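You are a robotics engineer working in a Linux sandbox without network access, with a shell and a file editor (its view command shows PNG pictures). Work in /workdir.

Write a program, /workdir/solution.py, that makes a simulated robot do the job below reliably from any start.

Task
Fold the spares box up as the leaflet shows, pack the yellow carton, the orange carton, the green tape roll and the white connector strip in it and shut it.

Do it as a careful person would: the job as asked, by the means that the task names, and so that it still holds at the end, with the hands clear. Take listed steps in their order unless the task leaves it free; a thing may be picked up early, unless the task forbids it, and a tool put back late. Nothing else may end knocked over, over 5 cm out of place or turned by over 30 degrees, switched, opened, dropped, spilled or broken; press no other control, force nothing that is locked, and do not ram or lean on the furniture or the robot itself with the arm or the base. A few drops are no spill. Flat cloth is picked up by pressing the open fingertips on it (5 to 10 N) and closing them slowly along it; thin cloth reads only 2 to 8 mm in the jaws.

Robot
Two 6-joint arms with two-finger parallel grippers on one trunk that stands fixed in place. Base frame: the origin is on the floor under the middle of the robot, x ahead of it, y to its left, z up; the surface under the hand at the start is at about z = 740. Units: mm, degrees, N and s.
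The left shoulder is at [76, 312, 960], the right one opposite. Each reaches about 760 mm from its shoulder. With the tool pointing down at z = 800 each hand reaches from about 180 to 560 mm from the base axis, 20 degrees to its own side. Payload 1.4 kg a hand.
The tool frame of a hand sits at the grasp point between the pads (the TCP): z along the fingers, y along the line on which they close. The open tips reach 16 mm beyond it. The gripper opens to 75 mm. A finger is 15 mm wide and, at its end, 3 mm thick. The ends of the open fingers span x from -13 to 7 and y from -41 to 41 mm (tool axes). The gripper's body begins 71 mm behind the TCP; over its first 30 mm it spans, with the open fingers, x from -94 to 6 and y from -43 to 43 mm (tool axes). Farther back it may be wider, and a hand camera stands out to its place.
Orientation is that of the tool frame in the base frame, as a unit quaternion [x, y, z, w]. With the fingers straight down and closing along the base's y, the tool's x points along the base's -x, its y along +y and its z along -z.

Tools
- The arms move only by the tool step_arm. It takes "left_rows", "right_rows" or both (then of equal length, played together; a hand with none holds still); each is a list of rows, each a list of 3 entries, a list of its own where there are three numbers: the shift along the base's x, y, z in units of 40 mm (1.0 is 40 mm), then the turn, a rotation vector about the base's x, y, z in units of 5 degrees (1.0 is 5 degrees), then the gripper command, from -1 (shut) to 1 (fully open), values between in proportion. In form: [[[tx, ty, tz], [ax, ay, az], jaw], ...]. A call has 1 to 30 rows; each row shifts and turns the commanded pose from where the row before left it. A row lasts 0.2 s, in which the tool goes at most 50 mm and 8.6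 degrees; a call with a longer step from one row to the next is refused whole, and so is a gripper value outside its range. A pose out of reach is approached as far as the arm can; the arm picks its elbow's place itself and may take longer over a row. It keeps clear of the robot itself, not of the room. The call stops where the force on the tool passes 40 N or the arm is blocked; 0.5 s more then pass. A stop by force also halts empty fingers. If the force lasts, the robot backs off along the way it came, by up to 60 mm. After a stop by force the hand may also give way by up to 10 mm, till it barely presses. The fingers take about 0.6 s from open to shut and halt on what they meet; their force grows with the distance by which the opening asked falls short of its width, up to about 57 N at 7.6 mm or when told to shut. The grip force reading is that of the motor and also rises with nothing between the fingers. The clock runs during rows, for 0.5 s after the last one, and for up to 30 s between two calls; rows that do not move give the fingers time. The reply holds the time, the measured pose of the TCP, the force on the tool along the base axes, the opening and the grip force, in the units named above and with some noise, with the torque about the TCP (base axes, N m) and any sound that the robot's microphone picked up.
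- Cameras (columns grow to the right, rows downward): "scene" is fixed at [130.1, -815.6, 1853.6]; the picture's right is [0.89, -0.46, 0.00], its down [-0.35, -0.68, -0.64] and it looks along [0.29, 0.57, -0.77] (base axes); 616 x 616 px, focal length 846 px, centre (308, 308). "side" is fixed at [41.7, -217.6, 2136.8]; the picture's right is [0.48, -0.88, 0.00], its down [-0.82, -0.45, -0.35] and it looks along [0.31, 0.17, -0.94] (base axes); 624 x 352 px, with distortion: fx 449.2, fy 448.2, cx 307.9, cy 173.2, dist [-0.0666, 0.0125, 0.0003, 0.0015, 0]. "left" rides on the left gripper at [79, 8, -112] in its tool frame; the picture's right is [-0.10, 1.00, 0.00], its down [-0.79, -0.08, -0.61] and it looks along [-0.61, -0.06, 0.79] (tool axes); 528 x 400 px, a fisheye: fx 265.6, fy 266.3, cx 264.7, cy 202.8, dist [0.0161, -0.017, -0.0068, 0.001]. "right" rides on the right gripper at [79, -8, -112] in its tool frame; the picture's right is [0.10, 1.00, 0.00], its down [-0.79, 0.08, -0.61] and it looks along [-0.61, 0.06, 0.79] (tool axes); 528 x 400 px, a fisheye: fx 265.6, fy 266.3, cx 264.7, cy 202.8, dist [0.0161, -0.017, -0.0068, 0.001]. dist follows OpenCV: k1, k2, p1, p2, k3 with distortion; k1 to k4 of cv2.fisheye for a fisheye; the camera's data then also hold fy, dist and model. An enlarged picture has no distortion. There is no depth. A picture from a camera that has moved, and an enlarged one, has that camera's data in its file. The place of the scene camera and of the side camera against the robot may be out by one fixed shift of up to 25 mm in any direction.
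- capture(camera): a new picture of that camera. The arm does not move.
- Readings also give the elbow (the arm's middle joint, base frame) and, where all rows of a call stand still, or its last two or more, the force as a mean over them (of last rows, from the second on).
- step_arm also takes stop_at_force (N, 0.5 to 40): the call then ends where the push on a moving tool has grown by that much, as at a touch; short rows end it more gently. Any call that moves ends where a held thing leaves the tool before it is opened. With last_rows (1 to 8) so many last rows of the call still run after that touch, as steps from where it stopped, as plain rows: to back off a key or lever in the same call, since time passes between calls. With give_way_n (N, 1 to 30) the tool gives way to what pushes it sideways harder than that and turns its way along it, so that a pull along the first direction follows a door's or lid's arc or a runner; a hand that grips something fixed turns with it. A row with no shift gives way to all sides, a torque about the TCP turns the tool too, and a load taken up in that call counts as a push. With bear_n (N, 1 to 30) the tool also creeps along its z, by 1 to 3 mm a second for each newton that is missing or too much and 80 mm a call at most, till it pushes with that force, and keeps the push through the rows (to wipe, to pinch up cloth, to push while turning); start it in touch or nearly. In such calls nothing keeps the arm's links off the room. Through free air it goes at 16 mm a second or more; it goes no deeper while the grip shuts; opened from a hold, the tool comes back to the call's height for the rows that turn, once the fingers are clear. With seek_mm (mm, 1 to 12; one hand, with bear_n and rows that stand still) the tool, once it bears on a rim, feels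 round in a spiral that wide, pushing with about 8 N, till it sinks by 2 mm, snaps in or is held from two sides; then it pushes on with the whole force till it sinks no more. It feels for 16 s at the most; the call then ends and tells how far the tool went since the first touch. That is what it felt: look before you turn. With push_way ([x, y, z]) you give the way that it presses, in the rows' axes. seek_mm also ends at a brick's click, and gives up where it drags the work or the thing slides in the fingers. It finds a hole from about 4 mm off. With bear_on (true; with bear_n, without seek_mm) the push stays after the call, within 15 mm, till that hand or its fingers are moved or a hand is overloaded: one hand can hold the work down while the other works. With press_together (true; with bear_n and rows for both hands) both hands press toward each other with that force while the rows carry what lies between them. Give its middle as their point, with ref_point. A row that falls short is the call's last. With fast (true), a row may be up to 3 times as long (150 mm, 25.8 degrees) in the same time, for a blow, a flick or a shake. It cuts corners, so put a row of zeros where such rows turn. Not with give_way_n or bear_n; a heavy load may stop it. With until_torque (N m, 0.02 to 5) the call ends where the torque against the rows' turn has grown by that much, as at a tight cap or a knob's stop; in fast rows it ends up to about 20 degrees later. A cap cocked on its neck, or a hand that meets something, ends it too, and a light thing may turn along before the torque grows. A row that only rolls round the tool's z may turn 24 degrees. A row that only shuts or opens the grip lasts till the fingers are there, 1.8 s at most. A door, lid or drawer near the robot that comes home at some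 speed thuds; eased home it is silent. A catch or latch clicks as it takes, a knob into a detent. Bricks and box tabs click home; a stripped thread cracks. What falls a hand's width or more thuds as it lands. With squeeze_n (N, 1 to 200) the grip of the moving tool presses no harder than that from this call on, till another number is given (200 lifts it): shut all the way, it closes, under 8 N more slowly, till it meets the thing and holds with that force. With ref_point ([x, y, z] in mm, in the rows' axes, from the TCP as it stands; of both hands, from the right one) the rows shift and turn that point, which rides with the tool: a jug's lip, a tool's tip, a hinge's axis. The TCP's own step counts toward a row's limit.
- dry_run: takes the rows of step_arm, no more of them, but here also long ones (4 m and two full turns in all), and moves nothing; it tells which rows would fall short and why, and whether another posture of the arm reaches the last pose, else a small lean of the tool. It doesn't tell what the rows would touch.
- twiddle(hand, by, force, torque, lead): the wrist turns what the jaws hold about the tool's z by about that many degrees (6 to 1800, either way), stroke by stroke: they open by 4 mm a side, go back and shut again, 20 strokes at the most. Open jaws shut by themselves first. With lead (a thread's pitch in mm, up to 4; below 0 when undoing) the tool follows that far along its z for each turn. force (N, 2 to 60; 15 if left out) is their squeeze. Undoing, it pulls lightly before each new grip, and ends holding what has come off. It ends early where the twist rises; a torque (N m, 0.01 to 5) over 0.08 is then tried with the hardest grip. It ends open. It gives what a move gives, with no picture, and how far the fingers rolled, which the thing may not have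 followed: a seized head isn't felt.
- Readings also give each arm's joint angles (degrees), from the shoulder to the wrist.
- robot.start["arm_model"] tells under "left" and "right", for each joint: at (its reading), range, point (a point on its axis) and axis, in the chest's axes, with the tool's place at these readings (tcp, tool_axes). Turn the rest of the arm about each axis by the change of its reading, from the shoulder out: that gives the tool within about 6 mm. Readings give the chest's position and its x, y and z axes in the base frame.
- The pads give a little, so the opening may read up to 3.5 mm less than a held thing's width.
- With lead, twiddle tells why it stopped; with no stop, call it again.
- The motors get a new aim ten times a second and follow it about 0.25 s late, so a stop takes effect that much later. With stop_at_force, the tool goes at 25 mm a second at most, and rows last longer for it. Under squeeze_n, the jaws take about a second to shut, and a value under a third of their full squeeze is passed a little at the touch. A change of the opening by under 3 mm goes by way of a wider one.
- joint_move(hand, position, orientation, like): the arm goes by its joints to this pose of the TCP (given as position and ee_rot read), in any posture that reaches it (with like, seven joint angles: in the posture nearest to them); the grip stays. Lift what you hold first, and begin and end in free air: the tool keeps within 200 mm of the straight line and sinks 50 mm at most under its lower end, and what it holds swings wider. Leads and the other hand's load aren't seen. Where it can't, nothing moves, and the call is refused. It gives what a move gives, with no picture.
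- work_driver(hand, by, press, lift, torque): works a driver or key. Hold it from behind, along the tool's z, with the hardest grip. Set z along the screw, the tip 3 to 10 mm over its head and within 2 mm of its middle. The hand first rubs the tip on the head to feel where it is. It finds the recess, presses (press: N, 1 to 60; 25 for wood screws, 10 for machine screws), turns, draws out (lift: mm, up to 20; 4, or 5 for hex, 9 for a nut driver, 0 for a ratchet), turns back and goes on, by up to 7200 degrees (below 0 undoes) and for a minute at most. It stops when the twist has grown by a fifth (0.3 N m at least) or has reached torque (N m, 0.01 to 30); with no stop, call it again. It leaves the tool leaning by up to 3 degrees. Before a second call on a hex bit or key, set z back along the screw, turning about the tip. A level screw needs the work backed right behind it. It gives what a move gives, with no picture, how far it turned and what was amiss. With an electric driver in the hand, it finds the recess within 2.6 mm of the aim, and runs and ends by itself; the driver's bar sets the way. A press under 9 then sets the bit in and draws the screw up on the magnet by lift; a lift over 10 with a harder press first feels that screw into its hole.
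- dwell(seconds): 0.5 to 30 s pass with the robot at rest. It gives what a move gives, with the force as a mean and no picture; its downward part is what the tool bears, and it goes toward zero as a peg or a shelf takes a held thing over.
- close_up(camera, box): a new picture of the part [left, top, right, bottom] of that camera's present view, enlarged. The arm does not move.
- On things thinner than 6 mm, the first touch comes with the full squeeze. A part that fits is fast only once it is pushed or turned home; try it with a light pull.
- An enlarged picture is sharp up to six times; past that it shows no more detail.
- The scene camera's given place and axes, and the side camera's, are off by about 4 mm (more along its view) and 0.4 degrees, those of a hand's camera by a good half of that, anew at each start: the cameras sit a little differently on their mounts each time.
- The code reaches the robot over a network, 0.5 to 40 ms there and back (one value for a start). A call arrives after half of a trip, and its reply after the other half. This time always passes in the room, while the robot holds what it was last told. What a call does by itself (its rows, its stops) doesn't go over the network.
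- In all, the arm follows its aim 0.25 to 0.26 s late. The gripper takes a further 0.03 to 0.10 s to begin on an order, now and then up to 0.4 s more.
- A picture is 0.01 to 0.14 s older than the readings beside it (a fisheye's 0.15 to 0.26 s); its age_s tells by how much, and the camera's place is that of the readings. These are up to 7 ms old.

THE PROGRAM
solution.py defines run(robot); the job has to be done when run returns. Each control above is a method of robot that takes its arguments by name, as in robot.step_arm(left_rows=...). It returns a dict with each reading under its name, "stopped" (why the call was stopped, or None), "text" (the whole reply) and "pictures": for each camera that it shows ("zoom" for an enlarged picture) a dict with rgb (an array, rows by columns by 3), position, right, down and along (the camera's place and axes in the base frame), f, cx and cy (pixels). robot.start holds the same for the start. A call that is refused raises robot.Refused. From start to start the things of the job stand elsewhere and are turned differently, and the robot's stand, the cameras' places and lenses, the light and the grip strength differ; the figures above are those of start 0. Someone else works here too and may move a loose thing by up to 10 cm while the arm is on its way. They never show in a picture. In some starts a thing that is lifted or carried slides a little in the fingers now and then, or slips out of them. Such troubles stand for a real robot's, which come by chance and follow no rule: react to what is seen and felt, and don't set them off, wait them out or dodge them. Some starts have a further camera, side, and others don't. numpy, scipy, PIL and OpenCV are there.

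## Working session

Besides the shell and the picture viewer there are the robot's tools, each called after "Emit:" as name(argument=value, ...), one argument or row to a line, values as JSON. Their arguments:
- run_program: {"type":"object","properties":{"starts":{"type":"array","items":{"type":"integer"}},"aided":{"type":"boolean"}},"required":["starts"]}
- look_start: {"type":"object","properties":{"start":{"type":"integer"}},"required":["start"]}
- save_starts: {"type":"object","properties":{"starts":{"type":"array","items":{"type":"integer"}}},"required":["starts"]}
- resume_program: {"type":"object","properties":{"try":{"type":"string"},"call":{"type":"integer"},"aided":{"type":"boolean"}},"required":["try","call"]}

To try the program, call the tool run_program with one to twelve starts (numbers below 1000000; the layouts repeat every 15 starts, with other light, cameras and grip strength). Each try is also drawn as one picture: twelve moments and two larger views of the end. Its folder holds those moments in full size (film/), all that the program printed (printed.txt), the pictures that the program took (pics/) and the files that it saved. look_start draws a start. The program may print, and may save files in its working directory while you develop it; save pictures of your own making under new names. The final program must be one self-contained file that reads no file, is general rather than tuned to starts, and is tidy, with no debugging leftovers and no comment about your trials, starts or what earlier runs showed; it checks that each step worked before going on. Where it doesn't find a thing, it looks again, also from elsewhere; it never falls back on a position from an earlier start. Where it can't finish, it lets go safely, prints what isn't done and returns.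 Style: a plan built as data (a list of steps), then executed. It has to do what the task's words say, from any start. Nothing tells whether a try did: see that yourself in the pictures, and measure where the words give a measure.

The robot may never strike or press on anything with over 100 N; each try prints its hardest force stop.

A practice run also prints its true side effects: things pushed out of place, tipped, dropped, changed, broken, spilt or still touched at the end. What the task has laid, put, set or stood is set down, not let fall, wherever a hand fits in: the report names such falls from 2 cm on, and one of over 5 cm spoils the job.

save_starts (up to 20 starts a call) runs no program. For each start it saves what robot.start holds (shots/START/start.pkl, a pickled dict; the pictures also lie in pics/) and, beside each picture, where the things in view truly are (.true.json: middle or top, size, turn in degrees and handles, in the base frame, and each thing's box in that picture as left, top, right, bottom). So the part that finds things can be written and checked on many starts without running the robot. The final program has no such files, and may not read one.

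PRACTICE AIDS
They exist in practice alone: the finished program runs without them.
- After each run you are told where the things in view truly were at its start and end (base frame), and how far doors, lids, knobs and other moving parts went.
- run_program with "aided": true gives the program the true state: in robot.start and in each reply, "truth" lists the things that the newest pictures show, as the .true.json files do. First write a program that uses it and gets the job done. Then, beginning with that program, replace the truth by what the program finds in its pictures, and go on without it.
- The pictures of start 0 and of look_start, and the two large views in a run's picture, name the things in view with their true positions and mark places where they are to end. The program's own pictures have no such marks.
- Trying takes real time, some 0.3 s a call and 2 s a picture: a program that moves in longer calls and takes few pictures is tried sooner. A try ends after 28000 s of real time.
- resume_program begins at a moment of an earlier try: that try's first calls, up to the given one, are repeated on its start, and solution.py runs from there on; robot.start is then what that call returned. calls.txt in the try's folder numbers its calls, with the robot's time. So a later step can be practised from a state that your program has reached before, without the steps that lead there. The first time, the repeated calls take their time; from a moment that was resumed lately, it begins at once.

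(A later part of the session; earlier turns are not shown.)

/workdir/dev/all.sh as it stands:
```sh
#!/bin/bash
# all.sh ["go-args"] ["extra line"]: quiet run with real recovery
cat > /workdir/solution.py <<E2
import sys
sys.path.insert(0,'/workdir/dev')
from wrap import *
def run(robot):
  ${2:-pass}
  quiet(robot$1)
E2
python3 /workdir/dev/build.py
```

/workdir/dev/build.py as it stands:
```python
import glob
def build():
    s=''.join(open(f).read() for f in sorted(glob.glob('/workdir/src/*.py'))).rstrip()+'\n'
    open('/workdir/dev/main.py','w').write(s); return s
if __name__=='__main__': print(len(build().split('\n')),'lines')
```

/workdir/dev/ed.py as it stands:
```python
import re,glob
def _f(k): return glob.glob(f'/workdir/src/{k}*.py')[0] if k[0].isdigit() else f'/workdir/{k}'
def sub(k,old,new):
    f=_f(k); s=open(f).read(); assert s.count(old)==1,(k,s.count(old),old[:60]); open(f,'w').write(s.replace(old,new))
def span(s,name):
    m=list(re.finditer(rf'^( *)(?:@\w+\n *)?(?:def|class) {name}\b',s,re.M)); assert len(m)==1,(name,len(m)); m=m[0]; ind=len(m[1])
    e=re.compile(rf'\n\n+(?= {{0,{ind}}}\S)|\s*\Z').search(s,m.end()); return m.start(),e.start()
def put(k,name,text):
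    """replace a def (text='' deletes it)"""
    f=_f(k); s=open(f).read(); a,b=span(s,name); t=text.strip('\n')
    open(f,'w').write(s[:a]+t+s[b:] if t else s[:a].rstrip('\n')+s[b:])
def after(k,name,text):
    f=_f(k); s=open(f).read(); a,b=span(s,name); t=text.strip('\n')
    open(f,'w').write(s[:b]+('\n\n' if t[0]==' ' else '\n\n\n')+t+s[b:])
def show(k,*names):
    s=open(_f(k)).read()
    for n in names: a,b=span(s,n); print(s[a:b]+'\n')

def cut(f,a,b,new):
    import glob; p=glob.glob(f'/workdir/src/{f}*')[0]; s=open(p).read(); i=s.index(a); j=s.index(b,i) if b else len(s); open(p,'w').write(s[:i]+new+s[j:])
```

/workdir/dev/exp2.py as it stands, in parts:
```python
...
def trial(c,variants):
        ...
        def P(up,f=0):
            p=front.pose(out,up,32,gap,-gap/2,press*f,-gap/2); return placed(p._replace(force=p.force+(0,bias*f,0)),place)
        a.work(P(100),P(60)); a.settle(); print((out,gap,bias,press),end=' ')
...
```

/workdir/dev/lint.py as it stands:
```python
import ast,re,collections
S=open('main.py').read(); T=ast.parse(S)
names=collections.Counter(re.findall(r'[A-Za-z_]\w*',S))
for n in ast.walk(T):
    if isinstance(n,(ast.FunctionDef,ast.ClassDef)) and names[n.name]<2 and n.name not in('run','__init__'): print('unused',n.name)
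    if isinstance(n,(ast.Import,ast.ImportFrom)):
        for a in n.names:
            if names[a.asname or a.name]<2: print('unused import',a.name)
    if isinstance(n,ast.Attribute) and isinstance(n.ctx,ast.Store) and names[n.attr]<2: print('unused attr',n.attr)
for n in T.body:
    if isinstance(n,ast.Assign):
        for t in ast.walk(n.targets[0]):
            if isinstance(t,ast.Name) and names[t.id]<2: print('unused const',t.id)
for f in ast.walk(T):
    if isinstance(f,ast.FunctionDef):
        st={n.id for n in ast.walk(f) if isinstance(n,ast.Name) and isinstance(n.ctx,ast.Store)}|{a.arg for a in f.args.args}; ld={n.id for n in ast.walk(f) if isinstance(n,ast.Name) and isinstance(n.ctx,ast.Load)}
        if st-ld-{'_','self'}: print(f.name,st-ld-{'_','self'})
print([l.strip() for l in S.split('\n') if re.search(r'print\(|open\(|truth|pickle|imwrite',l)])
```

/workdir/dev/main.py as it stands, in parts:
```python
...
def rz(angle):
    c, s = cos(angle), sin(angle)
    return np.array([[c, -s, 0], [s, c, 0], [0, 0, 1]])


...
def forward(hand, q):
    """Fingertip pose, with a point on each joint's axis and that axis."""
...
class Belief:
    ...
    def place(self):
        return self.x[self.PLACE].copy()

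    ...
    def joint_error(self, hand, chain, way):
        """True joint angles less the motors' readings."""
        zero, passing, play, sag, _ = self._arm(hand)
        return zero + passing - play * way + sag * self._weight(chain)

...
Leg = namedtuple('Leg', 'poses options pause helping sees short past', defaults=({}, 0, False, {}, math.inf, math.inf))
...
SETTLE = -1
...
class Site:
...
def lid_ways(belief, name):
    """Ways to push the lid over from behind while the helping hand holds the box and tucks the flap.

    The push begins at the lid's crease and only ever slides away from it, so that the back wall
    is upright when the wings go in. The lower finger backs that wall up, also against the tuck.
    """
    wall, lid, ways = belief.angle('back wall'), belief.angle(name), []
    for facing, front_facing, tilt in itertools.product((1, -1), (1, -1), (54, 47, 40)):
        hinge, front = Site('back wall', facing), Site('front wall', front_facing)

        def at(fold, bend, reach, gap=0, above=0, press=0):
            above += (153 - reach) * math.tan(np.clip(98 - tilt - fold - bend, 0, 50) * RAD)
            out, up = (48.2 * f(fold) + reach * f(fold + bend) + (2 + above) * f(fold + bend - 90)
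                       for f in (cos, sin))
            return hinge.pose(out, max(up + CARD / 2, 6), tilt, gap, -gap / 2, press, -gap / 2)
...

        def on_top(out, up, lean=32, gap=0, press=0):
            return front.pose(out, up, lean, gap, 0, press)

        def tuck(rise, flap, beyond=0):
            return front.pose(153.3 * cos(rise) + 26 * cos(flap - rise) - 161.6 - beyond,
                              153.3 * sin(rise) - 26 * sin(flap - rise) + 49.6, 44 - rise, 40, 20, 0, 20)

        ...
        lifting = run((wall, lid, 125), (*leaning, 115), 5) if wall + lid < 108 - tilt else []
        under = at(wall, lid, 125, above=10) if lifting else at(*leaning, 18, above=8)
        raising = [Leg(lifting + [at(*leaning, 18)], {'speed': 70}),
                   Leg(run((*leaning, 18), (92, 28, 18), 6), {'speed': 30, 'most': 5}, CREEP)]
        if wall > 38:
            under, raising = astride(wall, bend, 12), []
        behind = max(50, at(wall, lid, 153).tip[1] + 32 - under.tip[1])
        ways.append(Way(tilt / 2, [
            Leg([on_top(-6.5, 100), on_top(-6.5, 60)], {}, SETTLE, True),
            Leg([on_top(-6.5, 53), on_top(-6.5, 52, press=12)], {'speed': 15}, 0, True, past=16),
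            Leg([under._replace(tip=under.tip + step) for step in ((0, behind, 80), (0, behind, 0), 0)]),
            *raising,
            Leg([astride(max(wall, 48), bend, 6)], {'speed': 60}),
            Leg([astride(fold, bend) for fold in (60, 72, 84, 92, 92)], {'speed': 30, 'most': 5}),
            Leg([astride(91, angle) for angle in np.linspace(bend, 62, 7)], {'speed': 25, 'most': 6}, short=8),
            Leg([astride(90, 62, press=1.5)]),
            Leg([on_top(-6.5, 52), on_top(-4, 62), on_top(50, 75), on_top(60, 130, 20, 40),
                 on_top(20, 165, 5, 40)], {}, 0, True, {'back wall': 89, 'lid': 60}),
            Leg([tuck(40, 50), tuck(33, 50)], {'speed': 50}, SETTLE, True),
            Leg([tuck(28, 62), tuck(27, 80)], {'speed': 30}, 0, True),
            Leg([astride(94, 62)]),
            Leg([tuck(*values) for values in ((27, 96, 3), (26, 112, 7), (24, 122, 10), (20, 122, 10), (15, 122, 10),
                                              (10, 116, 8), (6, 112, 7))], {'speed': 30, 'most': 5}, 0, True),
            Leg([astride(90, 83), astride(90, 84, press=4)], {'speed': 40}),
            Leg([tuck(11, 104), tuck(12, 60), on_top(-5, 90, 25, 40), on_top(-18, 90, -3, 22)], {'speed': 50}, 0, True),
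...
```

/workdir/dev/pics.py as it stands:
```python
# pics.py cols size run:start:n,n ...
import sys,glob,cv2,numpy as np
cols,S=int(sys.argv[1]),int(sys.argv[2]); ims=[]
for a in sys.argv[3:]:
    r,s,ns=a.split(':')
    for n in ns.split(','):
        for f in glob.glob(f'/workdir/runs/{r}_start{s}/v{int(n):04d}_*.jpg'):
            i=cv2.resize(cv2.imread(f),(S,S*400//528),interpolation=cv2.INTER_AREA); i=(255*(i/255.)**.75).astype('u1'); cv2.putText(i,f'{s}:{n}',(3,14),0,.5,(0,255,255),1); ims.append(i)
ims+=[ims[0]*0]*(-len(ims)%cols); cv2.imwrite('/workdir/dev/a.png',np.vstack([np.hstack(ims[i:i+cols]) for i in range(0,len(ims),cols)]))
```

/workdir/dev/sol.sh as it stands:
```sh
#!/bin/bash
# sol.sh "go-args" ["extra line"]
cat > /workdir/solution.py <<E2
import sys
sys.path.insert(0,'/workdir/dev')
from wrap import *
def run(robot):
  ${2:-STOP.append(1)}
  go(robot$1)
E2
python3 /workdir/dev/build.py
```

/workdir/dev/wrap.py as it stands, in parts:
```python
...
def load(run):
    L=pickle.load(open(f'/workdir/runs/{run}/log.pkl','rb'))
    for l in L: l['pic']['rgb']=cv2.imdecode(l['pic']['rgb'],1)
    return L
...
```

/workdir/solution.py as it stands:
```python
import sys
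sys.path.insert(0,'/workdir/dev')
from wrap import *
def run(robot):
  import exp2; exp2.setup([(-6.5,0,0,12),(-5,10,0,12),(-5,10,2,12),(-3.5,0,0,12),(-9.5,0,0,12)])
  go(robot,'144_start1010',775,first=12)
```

View /workdir/dev/a.png

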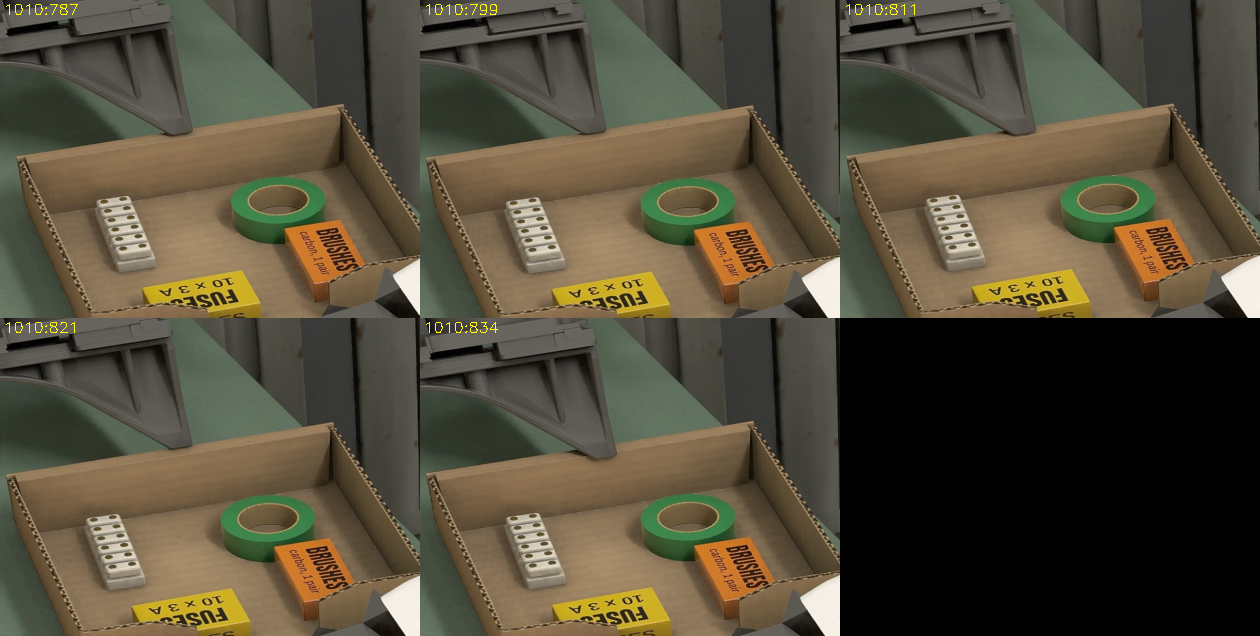

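```bash
cd /workdir/dev && sed -i 's|p=front.pose(out,up,32,gap,-gap/2,press\*f,-gap/2)|p=front.pose(out,up,32,gap,0,press*f)|' exp2.py && ./sol.sh ",'144_start1010',775,first=12" "import exp2; exp2.setup([(-6.5,8,0,12),(-3.5,8,0,12),(-9.5,8,0,12),(-12.5,8,0,12),(-8,8,0,12),(-5,8,0,12),(-0.5,8,0,12),(-0.5,0,0,12)])"
```

```text
2269 lines
```

Emit:
resume_program(
  try="144_start1010",
  call=775,
  aided=true,
)

```text
start 1010: the program ran to its end; ended at 2000 s after 104 calls; force stops 0; side effects: none; picture: runs/148_start1010/film.png
truly, at the start (base frame, mm): spares box middle [470.0, -282.0, 741.0], turned -6.0 degrees; yellow carton middle [394.0, 245.0, 749.0], turned -91.0 degrees; spares box inside top [471.0, -280.0, 743.0], turned -6.0 degrees; orange carton middle [607.0, 140.0, 749.0], turned 73.0 degrees; green tape roll middle [311.0, 117.0, 749.0], turned -114.0 degrees; white connector strip middle [508.0, 228.0, 748.0], turned 36.0 degrees; spares box left back ear middle [372.0, -165.0, 741.0], turned to 0.0 degrees (shut 90.0, open 0.0); spares box left lid wing middle [393.0, -63.0, 741.0], turned to 0.0 degrees (shut 90.0, open 0.0); spares box left side middle [360.0, -270.0, 741.0], turned to 0.0 degrees (shut 90.0, open 0.0); spares box back wall middle [482.0, -177.0, 741.0], turned to -0.0 degrees (shut 90.0, open 0.0); rusty burr middle [355.0, 425.0, 755.0], turned -90.0 degrees; brass thumb nut middle [355.0, 515.0, 747.0], turned -90.0 degrees; spares box lid middle [493.0, -77.0, 741.0], turned to 0.0 degrees (shut 90.0, open 0.0); ring burr middle [355.0, 590.0, 752.0], turned -90.0 degrees; new burr middle [400.0, 355.0, 755.0], turned -90.0 degrees; spares box left front ear middle [349.0, -377.0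, 741.0], turned to -0.0 degrees (shut 90.0, open 0.0)
truly, at the end (base frame, mm): spares box middle [390.0, -180.0, 741.0], turned -9.0 degrees; yellow carton middle [425.0, -133.0, 752.0], turned -8.0 degrees; spares box inside top [390.0, -178.0, 743.0], turned -9.0 degrees; orange carton middle [350.0, -144.0, 752.0], turned 80.0 degrees; green tape roll middle [351.0, -202.0, 752.0], turned -77.0 degrees; white connector strip middle [431.0, -219.0, 751.0], turned 79.0 degrees; spares box lid flap middle [431.0, 82.0, 845.0], turned to 59.8 degrees (shut 90.0, open 0.0); spares box wall top middle [378.0, -258.0, 789.0], turned to 92.4 degrees (shut 90.0, open 0.0); spares box front wall middle [377.0, -261.0, 766.0], turned to 89.4 degrees (shut 90.0, open 0.0); spares box inner wall middle [378.0, -254.0, 766.0], turned to 86.7 degrees (shut 90.0, open 0.0); spares box right front ear middle [434.0, -266.0, 766.0], turned to 89.6 degrees (shut 90.0, open 0.0); spares box left front ear middle [321.0, -249.0, 766.0], turned to 89.6 degrees (shut 90.0, open 0.0); spares box lid middle [420.0, 13.0, 792.0], turned to 5.7 degrees (shut 90.0, open 0.0); spares box left lid wing middle [337.0, 20.0, 810.0], turned to 88.0 degrees (shut 90.0, open 0.0); spares box right side middle [475.0, -193.0, 766.0], turned to 89.8 degrees (shut 90.0, open 0.0); spares box left side middle [304.0, -167.0, 766.0], turned to 89.5 degrees (shut 90.0, open 0.0)
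truly, parts that move: spares box left back ear turns from 90 (shut) to 0 (open) degrees: 0 at the start, 0 to 90.7 on the way, 90.7 at the end; spares box left lid wing turns from 90 (shut) to 0 (open) degrees: 0 at the start, 0 to 88 on the way, 88 at the end; spares box left side turns from 90 (shut) to 0 (open) degrees: 0 at the start, 0 to 89.5 on the way, 89.5 at the end; spares box back wall turns from 90 (shut) to 0 (open) degrees: -0 at the start, -0 to 20.4 on the way, 20.4 at the end; spares box lid turns from 90 (shut) to 0 (open) degrees: 0 at the start, 0 to 5.8 on the way, 5.7 at the end; spares box left front ear turns from 90 (shut) to 0 (open) degrees: -0 at the start, -0 to 89.9 on the way, 89.6 at the end; spares box wall top turns from 90 (shut) to 0 (open) degrees: 92.6 at the start, 92.4 to 92.6 on the way, 92.4 at the end; spares box inner wall turns from 90 (shut) to 0 (open) degrees: 86.6 at the start, 86.6 to 86.8 on the way, 86.7 at the end
left 27.0 True
facing -1 -10,27,108,47,57,1
(-6.5, 8, 0, 12) 787 on d -3,-2,-2 g7 F 1,-2,16 390,-180,741,-9,0 | 791 off d 5,0,4 g8 F 0,0,-4 390,-180,741,-9,0 | True 390,-188,-10
(-3.5, 8, 0, 12) 799 on d -1,-4,-6 g9 F 3,-2,14 390,-180,741,-9,0 | 803 off d 4,-1,4 g8 F 0,-2,-4 390,-180,741,-9,0 | True 389,-187,-9
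(-9.5, 8, 0, 12) 812 on d -2,-2,-1 g7 F -1,1,16 390,-180,741,-9,0 | 816 off d 4,0,5 g8 F 1,1,-3 390,-180,741,-9,0 | True 391,-188,-10
(-12.5, 8, 0, 12) 824 on d -4,0,-2 g8 F -1,-1,15 390,-180,741,-9,0 | 828 off d 2,3,3 g8 F 0,-1,-4 390,-180,741,-9,0 | True 390,-188,-9
(-8, 8, 0, 12) 837 on d -2,-2,-1 g7 F 2,0,16 390,-180,741,-9,0 | 841 off d 4,0,2 g8 F 0,0,-4 390,-180,741,-9,0 | True 390,-188,-9
(-5, 8, 0, 12) 848 on d -2,-5,-6 g8 F 0,1,14 390,-180,741,-9,0 | 852 off d 3,-3,1 g8 F 1,0,-4 390,-180,741,-9,0 | True 390,-187,-10
(-0.5, 8, 0, 12) 861 on d -4,-5,-7 g8 F 0,-2,16 390,-180,741,-9,0 | 865 off d 5,-2,1 g8 F 0,0,-3 390,-180,741,-9,0 | True 390,-187,-10
(-0.5, 0, 0, 12) 874 on d -2,-2,-5 g0 F -1,1,13 390,-180,741,-9,0 | 878 off d 5,-1,3 g0 F -1,2,-4 390,-180,741,-9,0 | True 391,-188,-9
CK 879 step 12
```

```bash
cd /workdir/dev && export OMP_NUM_THREADS=1 OPENBLAS_NUM_THREADS=1 && python3 - <<'EOF'
from wrap import *
for run,a,b in (('144_start1010',774,831),('147_start1010',774,795),('138_start263',801,859),('145_start278',737,780),('146_start278',737,787)):
    L=[l for l in pickle.load(open(f'/workdir/runs/{run}/log.pkl','rb')) if a<=l['n']<=b]
    r=[l for l in L if l['hand']=='right' and l['n']>a+1][0]
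    for l in L:
        B=pickle.loads(l['belief']); ch=forward('right',r['motors']); tip=forward('right',r['motors']+B.joint_error('right',ch,r['way'])).tip
        t=l['truth'].get('spares box')
        print(run,l['n'],l['hand'],B.place,'tip in box',(tip-np.r_[B.place[:2],740])@rz(B.place[2]),t and (t['centre'],t['yaw'],t['tilt']))
EOF
python3 pics.py 4 320 148:1010:787,799,812,824,837,848,861,874
```

```text
144_start1010 775 right [ 387.  -182.9   -9.5] tip in box [ -0.1 -84.   98.4] ([390.0, -180.0, 741.0], -9.0, 0)
144_start1010 778 right [ 391.7 -189.6   -9.8] tip in box [ -5.  -78.2  98.1] ([390.0, -180.0, 741.0], -9.0, 0)
144_start1010 780 left [ 394.  -189.6   -9. ] tip in box [ -8.6 -78.1  98.7] ([390.0, -180.0, 741.0], -9.0, 0)
144_start1010 812 right [ 394.2 -189.4   -9.2] tip in box [ -8.5 -78.2  98.8] ([393.0, -200.0, 741.0], -8.0, 0)
147_start1010 778 right [ 391.7 -189.6   -9.8] tip in box [ -5.5 -75.4  97.8] ([390.0, -180.0, 741.0], -9.0, 0)
147_start1010 780 left [ 393.9 -189.8   -9.1] tip in box [ -8.8 -75.1  98.3] ([390.0, -180.0, 741.0], -9.0, 0)
147_start1010 792 right [ 393.8 -189.7   -9.2] tip in box [ -8.7 -75.2  98.4] ([390.0, -180.0, 741.0], -9.0, 0)
138_start263 802 left [ 374.6 -165.9    1.1] tip in box [ -1.2 -71.1 100. ] ([365.0, -167.0, 741.0], 0.0, 0)
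138_start263 805 right [ 374.9 -162.5    0.1] tip in box [ -0.4 -74.5 100. ] ([365.0, -167.0, 741.0], 0.0, 0)
138_start263 807 left [ 379.1 -165.     0.8] tip in box [ -7.9 -71.2 100.1] ([365.0, -167.0, 741.0], 0.0, 0)
138_start263 839 right [ 379.1 -164.9    1. ] tip in box [ -8.1 -71.3 100.1] ([370.0, -189.0, 741.0], -2.0, 0)
145_start278 738 left [ 352.  -207.2  -20.8] tip in box [ -3.5 -76.   98.3] ([340.0, -209.0, 741.0], -22.0, 0)
145_start278 741 right [ 350.4 -205.4  -21.2] tip in box [ -1.  -77.1  98.2] ([340.0, -209.0, 741.0], -22.0, 0)
145_start278 744 left [ 352.2 -205.5  -21.1] tip in box [ -4.  -77.1  98.2] ([340.0, -209.0, 741.0], -22.0, 0)
145_start278 779 right [ 352.6 -205.5  -21.1] tip in box [ -4.1 -77.3  98.3] ([304.0, -288.0, 741.0], -22.0, 0)
146_start278 741 right [ 350.4 -205.4  -21.2] tip in box [ -0.4 -77.2  97.9] ([340.0, -209.0, 741.0], -22.0, 0)
146_start278 744 left [ 352.7 -205.6  -21.1] tip in box [ -3.9 -77.2  97.9] ([340.0, -209.0, 741.0], -22.0, 0)
146_start278 786 right [ 352.2 -205.4  -20.8] tip in box [ -4.1 -77.3  97.9] ([338.0, -214.0, 741.0], -23.0, 0)
```

```bash
cd /workdir/dev && export OMP_NUM_THREADS=1 OPENBLAS_NUM_THREADS=1 && python3 - <<'EOF'
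from ed import *
sub('70',"""            Leg([on_top(-6.5, 100), on_top(-6.5, 60)], {}, SETTLE, True),
            Leg([on_top(-6.5, 53), on_top(-6.5, 52, press=12)], {'speed': 15}, 0, True, past=16),""",
"""            Leg([on_top(-5, 100), on_top(-5, 61)], {}, SETTLE, True),
            Leg([on_top(-5, 53), on_top(-5, 51, press=12)], {'speed': 15}, 0, True, past=17),""")
sub('70',"on_top(-6.5, 52), on_top(-4, 62)","on_top(-5, 52), on_top(-4, 63)")
sub('70',"def on_top(out, up, lean=32, gap=0, press=0)","def on_top(out, up, lean=32, gap=8, press=0)")
sub('70',"""The lower finger backs that wall up, also against the tuck.
""","""The lower finger backs that wall up, also against the tuck.
    The helping fingers stand a little apart, so that one of them is sure to meet the wall top.
""")
EOF
./all.sh; python3 lint.py
```

```text
2270 lines
remoteness {'_angle'}
['"""Move to the best of many random guesses, so that the fit starts near the truth."""', "print(f'Stopped because {reason}. Not done:', '; '.join(left.task for left in PLAN[number:]))", "print('The box is folded, packed and shut.')"]
```

Emit:
run_program(
  starts=[1000,278,270,1010,285,287,290,291,293,294,295,298],
  aided=true,
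)

```text
start 1000: the program ran to its end; ended at 1931 s after 797 calls; force stops 4, the hardest at 40 N; side effects: none; picture: runs/149_start1000/film.png
truly, at the start (base frame, mm): spares box middle [406.0, -265.0, 741.0], turned -2.0 degrees; yellow carton middle [363.0, 164.0, 749.0], turned -159.0 degrees; spares box inside top [406.0, -264.0, 743.0], turned -2.0 degrees; orange carton middle [494.0, 104.0, 749.0], turned -81.0 degrees; green tape roll middle [266.0, -46.0, 749.0], turned -94.0 degrees; white connector strip middle [290.0, 187.0, 748.0], turned -113.0 degrees; coffee grinder middle [445.0, 465.0, 808.0], turned -90.0 degrees; ring burr middle [305.0, 540.0, 752.0], turned -90.0 degrees; spares box left back ear middle [299.0, -156.0, 741.0], turned to 0.0 degrees (shut 90.0, open 0.0); brass thumb nut middle [305.0, 465.0, 747.0], turned -90.0 degrees; spares box left lid wing middle [313.0, -52.0, 741.0], turned to 0.0 degrees (shut 90.0, open 0.0); spares box back wall middle [409.0, -160.0, 741.0], turned to -0.0 degrees (shut 90.0, open 0.0); rusty burr middle [305.0, 375.0, 755.0], turned -90.0 degrees; spares box lid middle [413.0, -59.0, 741.0], turned to 0.0 degrees (shut 90.0, open 0.0); spares box left side middle [295.0, -261.0, 741.0], turned to 0.0 degrees (shut 90.0, open 0.0); hopper lid middle [420.0, 625.0, 754.0], turned -90.0 degrees
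truly, at the end (base frame, mm): spares box middle [378.0, -163.0, 741.0], turned -4.0 degrees; yellow carton middle [340.0, -132.0, 752.0], turned -95.0 degrees; spares box inside top [378.0, -161.0, 743.0], turned -4.0 degrees; orange carton middle [417.0, -187.0, 752.0], turned -94.0 degrees; green tape roll middle [412.0, -125.0, 752.0], turned 88.0 degrees; white connector strip middle [339.0, -201.0, 751.0], turned 176.0 degrees; rusty burr middle [305.0, 375.0, 755.0], turned -90.0 degrees; brass thumb nut middle [305.0, 465.0, 747.0], turned -90.0 degrees; ring burr middle [305.0, 540.0, 752.0], turned -90.0 degrees; coffee grinder middle [445.0, 465.0, 808.0], turned -90.0 degrees; new burr middle [350.0, 305.0, 755.0], turned -90.0 degrees; spares box wall top middle [372.0, -241.0, 789.0], turned to 92.9 degrees (shut 90.0, open 0.0); spares box left front ear middle [315.0, -237.0, 766.0], turned to 89.6 degrees (shut 90.0, open 0.0); spares box front wall middle [372.0, -244.0, 766.0], turned to 89.4 degrees (shut 90.0, open 0.0); spares box inner wall middle [373.0, -237.0, 766.0], turned to 86.2 degrees (shut 90.0, open 0.0); spares box lid flap middle [373.0, -233.0, 763.0], turned to 84.8 degrees (shut 90.0, open 0.0)
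truly, parts that move: spares box left back ear turns from 90 (shut) to 0 (open) degrees: 0 at the start, -22.3 to 150.8 on the way, 89.4 at the end; spares box left lid wing turns from 90 (shut) to 0 (open) degrees: 0 at the start, 0 to 157.9 on the way, 93 at the end; spares box back wall turns from 90 (shut) to 0 (open) degrees: -0 at the start, -3.8 to 91.1 on the way, 87.5 at the end; spares box lid turns from 90 (shut) to 0 (open) degrees: 0 at the start, -0.3 to 94.9 on the way, 94.9 at the end; spares box left side turns from 90 (shut) to 0 (open) degrees: 0 at the start, 0 to 145.8 on the way, 89.9 at the end; spares box left front ear turns from 90 (shut) to 0 (open) degrees: -0 at the start, -22 to 140.2 on the way, 89.6 at the end; spares box inner wall turns from 90 (shut) to 0 (open) degrees: 0 at the start, -1.1 to 111.4 on the way, 86.2 at the end; spares box wall top turns from 90 (shut) to 0 (open) degrees: -0 at the start, -1.7 to 97.2 on the way, 92.9 at the end
['CK 797 step 13']

start 278: the program ran to its end; ended at 2000 s after 818 calls; force stops 0; side effects: none; picture: runs/149_start278/film.png
truly, at the start (base frame, mm): spares box middle [449.0, -314.0, 741.0], turned -15.0 degrees; yellow carton middle [283.0, 121.0, 749.0], turned -126.0 degrees; spares box inside top [449.0, -312.0, 743.0], turned -15.0 degrees; orange carton middle [642.0, 174.0, 749.0], turned -139.0 degrees; green tape roll middle [619.0, 99.0, 749.0], turned -11.0 degrees; white connector strip middle [515.0, 103.0, 748.0], turned 79.0 degrees; coffee grinder middle [445.0, 465.0, 808.0], turned -90.0 degrees; ring burr middle [305.0, 540.0, 752.0], turned -90.0 degrees; brass thumb nut middle [305.0, 465.0, 747.0], turned -90.0 degrees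; spares box left side middle [341.0, -286.0, 741.0], turned to 0.0 degrees (shut 90.0, open 0.0); spares box left back ear middle [369.0, -184.0, 741.0], turned to 0.0 degrees (shut 90.0, open 0.0); rusty burr middle [305.0, 375.0, 755.0], turned -90.0 degrees; hopper lid middle [420.0, 625.0, 754.0], turned -90.0 degrees; spares box back wall middle [475.0, -211.0, 741.0], turned to -0.0 degrees (shut 90.0, open 0.0); spares box left front ear middle [314.0, -389.0, 741.0], turned to -0.0 degrees (shut 90.0, open 0.0); spares box left lid wing middle [405.0, -86.0, 741.0], turned to 0.0 degrees (shut 90.0, open 0.0)
truly, at the end (base frame, mm): spares box middle [367.0, -162.0, 741.0], turned -2.0 degrees; yellow carton middle [332.0, -193.0, 752.0], turned 178.0 degrees; spares box inside top [367.0, -160.0, 743.0], turned -2.0 degrees; orange carton middle [390.0, -123.0, 752.0], turned -1.0 degrees; green tape roll middle [398.0, -193.0, 752.0], turned 10.0 degrees; white connector strip middle [319.0, -124.0, 751.0], turned -93.0 degrees; rusty burr middle [305.0, 375.0, 755.0], turned -90.0 degrees; brass thumb nut middle [305.0, 465.0, 747.0], turned -90.0 degrees; ring burr middle [305.0, 540.0, 752.0], turned -90.0 degrees; coffee grinder middle [445.0, 465.0, 808.0], turned -90.0 degrees; new burr middle [350.0, 305.0, 755.0], turned -90.0 degrees; spares box wall top middle [365.0, -240.0, 789.0], turned to 91.1 degrees (shut 90.0, open 0.0); spares box left front ear middle [308.0, -238.0, 766.0], turned to 89.6 degrees (shut 90.0, open 0.0); spares box front wall middle [365.0, -244.0, 766.0], turned to 89.4 degrees (shut 90.0, open 0.0); spares box inner wall middle [365.0, -236.0, 766.0], turned to 88.0 degrees (shut 90.0, open 0.0); spares box lid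 flap middle [365.0, -232.0, 763.0], turned to 84.7 degrees (shut 90.0, open 0.0)
truly, parts that move: spares box left side turns from 90 (shut) to 0 (open) degrees: 0 at the start, 0 to 141.2 on the way, 89.8 at the end; spares box left back ear turns from 90 (shut) to 0 (open) degrees: 0 at the start, -10.7 to 153.6 on the way, 89.4 at the end; spares box back wall turns from 90 (shut) to 0 (open) degrees: -0 at the start, -4.3 to 91 on the way, 87.5 at the end; spares box left front ear turns from 90 (shut) to 0 (open) degrees: -0 at the start, -10.4 to 139 on the way, 89.6 at the end; spares box left lid wing turns from 90 (shut) to 0 (open) degrees: 0 at the start, -0.1 to 156.6 on the way, 91.7 at the end; spares box inner wall turns from 90 (shut) to 0 (open) degrees: 0 at the start, 0 to 111 on the way, 88 at the end; spares box wall top turns from 90 (shut) to 0 (open) degrees: -0 at the start, -1.7 to 92.8 on the way, 91.1 at the end; spares box front wall turns from 90 (shut) to 0 (open) degrees: -0 at the start, -0.5 to 91.1 on the way, 89.4 at the end
['CK 818 step 13']
FAILED at 513 the right hand met too much force

start 270: the program ran to its end; ended at 1803 s after 742 calls; force stops 1, the hardest at 40 N; side effects: none; picture: runs/149_start270/film.png
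truly, at the start (base frame, mm): spares box middle [489.0, -187.0, 741.0], turned 19.0 degrees; yellow carton middle [335.0, 202.0, 749.0], turned -115.0 degrees; spares box inside top [488.0, -185.0, 743.0], turned 19.0 degrees; orange carton middle [475.0, 176.0, 749.0], turned -90.0 degrees; green tape roll middle [645.0, 43.0, 749.0], turned 128.0 degrees; white connector strip middle [571.0, 167.0, 748.0], turned -160.0 degrees; spares box left side middle [384.0, -223.0, 741.0], turned to 0.0 degrees (shut 90.0, open 0.0); spares box left back ear middle [350.0, -124.0, 741.0], turned to 0.0 degrees (shut 90.0, open 0.0); spares box back wall middle [454.0, -87.0, 741.0], turned to -0.0 degrees (shut 90.0, open 0.0); brass thumb nut middle [355.0, 465.0, 747.0], turned -90.0 degrees; spares box left front ear middle [420.0, -325.0, 741.0], turned to -0.0 degrees (shut 90.0, open 0.0); ring burr middle [355.0, 540.0, 752.0], turned -90.0 degrees; spares box left lid wing middle [325.0, -22.0, 741.0], turned to 0.0 degrees (shut 90.0, open 0.0); rusty burr middle [355.0, 375.0, 755.0], turned -90.0 degrees; spares box front wall middle [524.0, -287.0, 741.0], turned to -0.0 degrees (shut 90.0, open 0.0); spares box lid middle [421.0, 8.0, 741.0], turned to 0.0 degrees (shut 90.0, open 0.0)
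truly, at the end (base frame, mm): spares box middle [395.0, -131.0, 741.0], turned 12.0 degrees; yellow carton middle [436.0, -144.0, 752.0], turned -79.0 degrees; spares box inside top [394.0, -129.0, 743.0], turned 12.0 degrees; orange carton middle [420.0, -82.0, 752.0], turned -167.0 degrees; green tape roll middle [378.0, -160.0, 752.0], turned -18.0 degrees; white connector strip middle [356.0, -104.0, 751.0], turned 103.0 degrees; brass thumb nut middle [355.0, 465.0, 747.0], turned -90.0 degrees; rusty burr middle [355.0, 375.0, 755.0], turned -90.0 degrees; ring burr middle [355.0, 540.0, 752.0], turned -90.0 degrees; new burr middle [400.0, 305.0, 755.0], turned -90.0 degrees; coffee grinder middle [495.0, 465.0, 808.0], turned -90.0 degrees; spares box left front ear middle [355.0, -219.0, 766.0], turned to 89.6 degrees (shut 90.0, open 0.0); spares box wall top middle [411.0, -208.0, 789.0], turned to 94.3 degrees (shut 90.0, open 0.0); spares box front wall middle [411.0, -211.0, 766.0], turned to 89.4 degrees (shut 90.0, open 0.0); spares box inner wall middle [410.0, -204.0, 765.0], turned to 84.9 degrees (shut 90.0, open 0.0); spares box lid flap middle [409.0, -199.0, 767.0], turned to 86.0 degrees (shut 90.0, open 0.0)
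truly, parts that move: spares box left side turns from 90 (shut) to 0 (open) degrees: 0 at the start, 0 to 140.6 on the way, 89.7 at the end; spares box left back ear turns from 90 (shut) to 0 (open) degrees: 0 at the start, -9.4 to 154 on the way, 89.4 at the end; spares box back wall turns from 90 (shut) to 0 (open) degrees: -0 at the start, -2.6 to 90.9 on the way, 87.5 at the end; spares box left front ear turns from 90 (shut) to 0 (open) degrees: -0 at the start, -9.2 to 139.6 on the way, 89.6 at the end; spares box left lid wing turns from 90 (shut) to 0 (open) degrees: 0 at the start, 0 to 167.3 on the way, 98.6 at the end; spares box front wall turns from 90 (shut) to 0 (open) degrees: -0 at the start, -0.2 to 90.6 on the way, 89.4 at the end; spares box lid turns from 90 (shut) to 0 (open) degrees: 0 at the start, -0.4 to 93.6 on the way, 93.6 at the end; spares box inner wall turns from 90 (shut) to 0 (open) degrees: 0 at the start, -0.1 to 111.4 on the way, 84.9 at the end
['CK 742 step 13']

start 1010: the program ran to its end; ended at 1993 s after 809 calls; force stops 0; side effects: none; picture: runs/149_start1010/film.png
truly, at the start (base frame, mm): spares box middle [470.0, -282.0, 741.0], turned -6.0 degrees; yellow carton middle [394.0, 245.0, 749.0], turned -91.0 degrees; spares box inside top [471.0, -280.0, 743.0], turned -6.0 degrees; orange carton middle [607.0, 140.0, 749.0], turned 73.0 degrees; green tape roll middle [311.0, 117.0, 749.0], turned -114.0 degrees; white connector strip middle [508.0, 228.0, 748.0], turned 36.0 degrees; spares box left back ear middle [372.0, -165.0, 741.0], turned to 0.0 degrees (shut 90.0, open 0.0); spares box left lid wing middle [393.0, -63.0, 741.0], turned to 0.0 degrees (shut 90.0, open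 0.0); spares box left side middle [360.0, -270.0, 741.0], turned to 0.0 degrees (shut 90.0, open 0.0); spares box back wall middle [482.0, -177.0, 741.0], turned to -0.0 degrees (shut 90.0, open 0.0); rusty burr middle [355.0, 425.0, 755.0], turned -90.0 degrees; brass thumb nut middle [355.0, 515.0, 747.0], turned -90.0 degrees; spares box lid middle [493.0, -77.0, 741.0], turned to 0.0 degrees (shut 90.0, open 0.0); ring burr middle [355.0, 590.0, 752.0], turned -90.0 degrees; new burr middle [400.0, 355.0, 755.0], turned -90.0 degrees; spares box left front ear middle [349.0, -377.0, 741.0], turned to -0.0 degrees (shut 90.0, open 0.0)
truly, at the end (base frame, mm): spares box middle [377.0, -176.0, 741.0], turned 0.0 degrees; spares box inside top [377.0, -175.0, 743.0], turned 0.0 degrees; orange carton middle [399.0, -138.0, 752.0], turned -1.0 degrees; green tape roll middle [340.0, -134.0, 752.0], turned -148.0 degrees; white connector strip middle [425.0, -200.0, 751.0], turned 88.0 degrees; rusty burr middle [355.0, 425.0, 755.0], turned -90.0 degrees; brass thumb nut middle [355.0, 515.0, 747.0], turned -90.0 degrees; spares box left front ear middle [319.0, -255.0, 766.0], turned to 89.6 degrees (shut 90.0, open 0.0); spares box wall top middle [376.0, -255.0, 790.0], turned to 90.3 degrees (shut 90.0, open 0.0); new burr middle [400.0, 355.0, 755.0], turned -90.0 degrees; spares box front wall middle [376.0, -258.0, 766.0], turned to 89.4 degrees (shut 90.0, open 0.0); ring burr middle [355.0, 590.0, 752.0], turned -90.0 degrees; spares box inner wall middle [376.0, -251.0, 766.0], turned to 88.9 degrees (shut 90.0, open 0.0); spares box lid flap middle [377.0, -247.0, 763.0], turned to 84.7 degrees (shut 90.0, open 0.0); spares box right front ear middle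 [434.0, -255.0, 766.0], turned to 89.6 degrees (shut 90.0, open 0.0); coffee grinder middle [495.0, 515.0, 808.0], turned -90.0 degrees
truly, parts that move: spares box left back ear turns from 90 (shut) to 0 (open) degrees: 0 at the start, -1.1 to 153.3 on the way, 89.4 at the end; spares box left lid wing turns from 90 (shut) to 0 (open) degrees: 0 at the start, 0 to 150.9 on the way, 88.3 at the end; spares box left side turns from 90 (shut) to 0 (open) degrees: 0 at the start, 0 to 135.1 on the way, 89.9 at the end; spares box back wall turns from 90 (shut) to 0 (open) degrees: -0 at the start, -0.6 to 91 on the way, 87.5 at the end; spares box lid turns from 90 (shut) to 0 (open) degrees: 0 at the start, -0.9 to 95 on the way, 94.9 at the end; spares box left front ear turns from 90 (shut) to 0 (open) degrees: -0 at the start, -1 to 139.6 on the way, 89.6 at the end; spares box inner wall turns from 90 (shut) to 0 (open) degrees: 0 at the start, -0.4 to 110.7 on the way, 88.9 at the end; spares box wall top turns from 90 (shut) to 0 (open) degrees: -0 at the start, -3.6 to 92.1 on the way, 90.3 at the end
['CK 809 step 13']

start 285: the program ran to its end; ended at 1832 s after 759 calls; force stops 0; side effects: none; picture: runs/149_start285/film.png
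truly, at the start (base frame, mm): spares box middle [489.0, -187.0, 741.0], turned 19.0 degrees; yellow carton middle [335.0, 202.0, 749.0], turned -115.0 degrees; spares box inside top [488.0, -185.0, 743.0], turned 19.0 degrees; orange carton middle [475.0, 176.0, 749.0], turned -90.0 degrees; green tape roll middle [645.0, 43.0, 749.0], turned 128.0 degrees; white connector strip middle [571.0, 167.0, 748.0], turned -160.0 degrees; ring burr middle [355.0, 540.0, 752.0], turned -90.0 degrees; spares box left back ear middle [350.0, -124.0, 741.0], turned to 0.0 degrees (shut 90.0, open 0.0); brass thumb nut middle [355.0, 465.0, 747.0], turned -90.0 degrees; spares box left lid wing middle [325.0, -22.0, 741.0], turned to 0.0 degrees (shut 90.0, open 0.0); coffee grinder middle [495.0, 465.0, 808.0], turned -90.0 degrees; spares box left side middle [384.0, -223.0, 741.0], turned to 0.0 degrees (shut 90.0, open 0.0); rusty burr middle [355.0, 375.0, 755.0], turned -90.0 degrees; spares box back wall middle [454.0, -87.0, 741.0], turned to -0.0 degrees (shut 90.0, open 0.0); spares box lid middle [421.0, 8.0, 741.0], turned to 0.0 degrees (shut 90.0, open 0.0); hopper lid middle [470.0, 625.0, 754.0], turned -90.0 degrees
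truly, at the end (base frame, mm): spares box middle [389.0, -139.0, 741.0], turned 1.0 degrees; yellow carton middle [427.0, -161.0, 752.0], turned -91.0 degrees; spares box inside top [389.0, -137.0, 743.0], turned 1.0 degrees; orange carton middle [355.0, -172.0, 752.0], turned -180.0 degrees; green tape roll middle [416.0, -110.0, 752.0], turned 119.0 degrees; white connector strip middle [353.0, -102.0, 751.0], turned 91.0 degrees; rusty burr middle [355.0, 375.0, 755.0], turned -90.0 degrees; brass thumb nut middle [355.0, 465.0, 747.0], turned -90.0 degrees; ring burr middle [355.0, 540.0, 752.0], turned -90.0 degrees; new burr middle [400.0, 305.0, 755.0], turned -90.0 degrees; coffee grinder middle [495.0, 465.0, 808.0], turned -90.0 degrees; spares box left front ear middle [333.0, -218.0, 766.0], turned to 89.6 degrees (shut 90.0, open 0.0); spares box wall top middle [390.0, -217.0, 789.0], turned to 91.9 degrees (shut 90.0, open 0.0); spares box front wall middle [391.0, -221.0, 766.0], turned to 89.4 degrees (shut 90.0, open 0.0); spares box inner wall middle [390.0, -213.0, 766.0], turned to 87.2 degrees (shut 90.0, open 0.0); spares box lid flap middle [390.0, -209.0, 764.0], turned to 85.1 degrees (shut 90.0, open 0.0)
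truly, parts that move: spares box left back ear turns from 90 (shut) to 0 (open) degrees: 0 at the start, -6.7 to 154.1 on the way, 89.4 at the end; spares box left lid wing turns from 90 (shut) to 0 (open) degrees: 0 at the start, 0 to 168.9 on the way, 99.8 at the end; spares box left side turns from 90 (shut) to 0 (open) degrees: 0 at the start, 0 to 139 on the way, 89.6 at the end; spares box back wall turns from 90 (shut) to 0 (open) degrees: -0 at the start, -1.5 to 90.9 on the way, 87.5 at the end; spares box lid turns from 90 (shut) to 0 (open) degrees: 0 at the start, -1.3 to 94.5 on the way, 94.5 at the end; spares box left front ear turns from 90 (shut) to 0 (open) degrees: -0 at the start, -6.6 to 139.7 on the way, 89.6 at the end; spares box inner wall turns from 90 (shut) to 0 (open) degrees: 0 at the start, -0.1 to 112.3 on the way, 87.2 at the end; spares box wall top turns from 90 (shut) to 0 (open) degrees: -0 at the start, -4.4 to 93.9 on the way, 91.9 at the end
['CK 759 step 13']

start 287: the program ran to its end; ended at 2058 s after 848 calls; force stops 1, the hardest at 40 N; side effects: none; picture: runs/149_start287/film.png
truly, at the start (base frame, mm): spares box middle [483.0, -224.0, 741.0], turned -3.0 degrees; yellow carton middle [523.0, 201.0, 749.0], turned 176.0 degrees; spares box inside top [483.0, -223.0, 743.0], turned -3.0 degrees; orange carton middle [554.0, 128.0, 749.0], turned 44.0 degrees; green tape roll middle [410.0, 133.0, 749.0], turned 123.0 degrees; white connector strip middle [742.0, 197.0, 748.0], turned 1.0 degrees; spares box left side middle [372.0, -219.0, 741.0], turned to 0.0 degrees (shut 90.0, open 0.0); spares box left back ear middle [377.0, -114.0, 741.0], turned to 0.0 degrees (shut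 90.0, open 0.0); brass thumb nut middle [355.0, 465.0, 747.0], turned -90.0 degrees; spares box left front ear middle [368.0, -326.0, 741.0], turned to -0.0 degrees (shut 90.0, open 0.0); ring burr middle [355.0, 540.0, 752.0], turned -90.0 degrees; spares box back wall middle [488.0, -119.0, 741.0], turned to -0.0 degrees (shut 90.0, open 0.0); rusty burr middle [355.0, 375.0, 755.0], turned -90.0 degrees; spares box left lid wing middle [392.0, -10.0, 741.0], turned to 0.0 degrees (shut 90.0, open 0.0); spares box front wall middle [478.0, -330.0, 741.0], turned to -0.0 degrees (shut 90.0, open 0.0); spares box wall top middle [477.0, -357.0, 741.0], turned to -0.0 degrees (shut 90.0, open 0.0)
truly, at the end (base frame, mm): spares box middle [401.0, -155.0, 741.0], turned 7.0 degrees; yellow carton middle [351.0, -113.0, 752.0], turned 97.0 degrees; spares box inside top [401.0, -153.0, 743.0], turned 7.0 degrees; orange carton middle [449.0, -174.0, 752.0], turned 97.0 degrees; green tape roll middle [353.0, -180.0, 752.0], turned 31.0 degrees; white connector strip middle [407.0, -112.0, 751.0], turned -172.0 degrees; brass thumb nut middle [355.0, 465.0, 747.0], turned -90.0 degrees; rusty burr middle [355.0, 375.0, 755.0], turned -90.0 degrees; ring burr middle [355.0, 540.0, 752.0], turned -90.0 degrees; spares box left front ear middle [353.0, -240.0, 766.0], turned to 89.6 degrees (shut 90.0, open 0.0); spares box wall top middle [410.0, -233.0, 790.0], turned to 89.6 degrees (shut 90.0, open 0.0); new burr middle [400.0, 305.0, 755.0], turned -90.0 degrees; coffee grinder middle [495.0, 465.0, 808.0], turned -90.0 degrees; spares box front wall middle [411.0, -236.0, 766.0], turned to 89.4 degrees (shut 90.0, open 0.0); spares box inner wall middle [410.0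, -229.0, 766.0], turned to 89.6 degrees (shut 90.0, open 0.0); spares box lid flap middle [409.0, -225.0, 764.0], turned to 85.1 degrees (shut 90.0, open 0.0)
truly, parts that move: spares box left side turns from 90 (shut) to 0 (open) degrees: 0 at the start, 0 to 139.7 on the way, 89.6 at the end; spares box left back ear turns from 90 (shut) to 0 (open) degrees: 0 at the start, -7.6 to 154.3 on the way, 89.4 at the end; spares box left front ear turns from 90 (shut) to 0 (open) degrees: -0 at the start, -7.3 to 139.3 on the way, 89.6 at the end; spares box back wall turns from 90 (shut) to 0 (open) degrees: -0 at the start, -5.5 to 90.7 on the way, 87.5 at the end; spares box left lid wing turns from 90 (shut) to 0 (open) degrees: 0 at the start, -0.3 to 152.4 on the way, 88.9 at the end; spares box front wall turns from 90 (shut) to 0 (open) degrees: -0 at the start, -0.2 to 90.5 on the way, 89.4 at the end; spares box wall top turns from 90 (shut) to 0 (open) degrees: -0 at the start, -2.1 to 96.5 on the way, 89.6 at the end; spares box inner wall turns from 90 (shut) to 0 (open) degrees: 0 at the start, -1.6 to 111.1 on the way, 89.6 at the end
['CK 848 step 13']
FAILED at 543 the right lid wing does not stay folded

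start 290: the program ran to its end; ended at 896 s after 364 calls; force stops 0; side effects: none; picture: runs/149_start290/film.png
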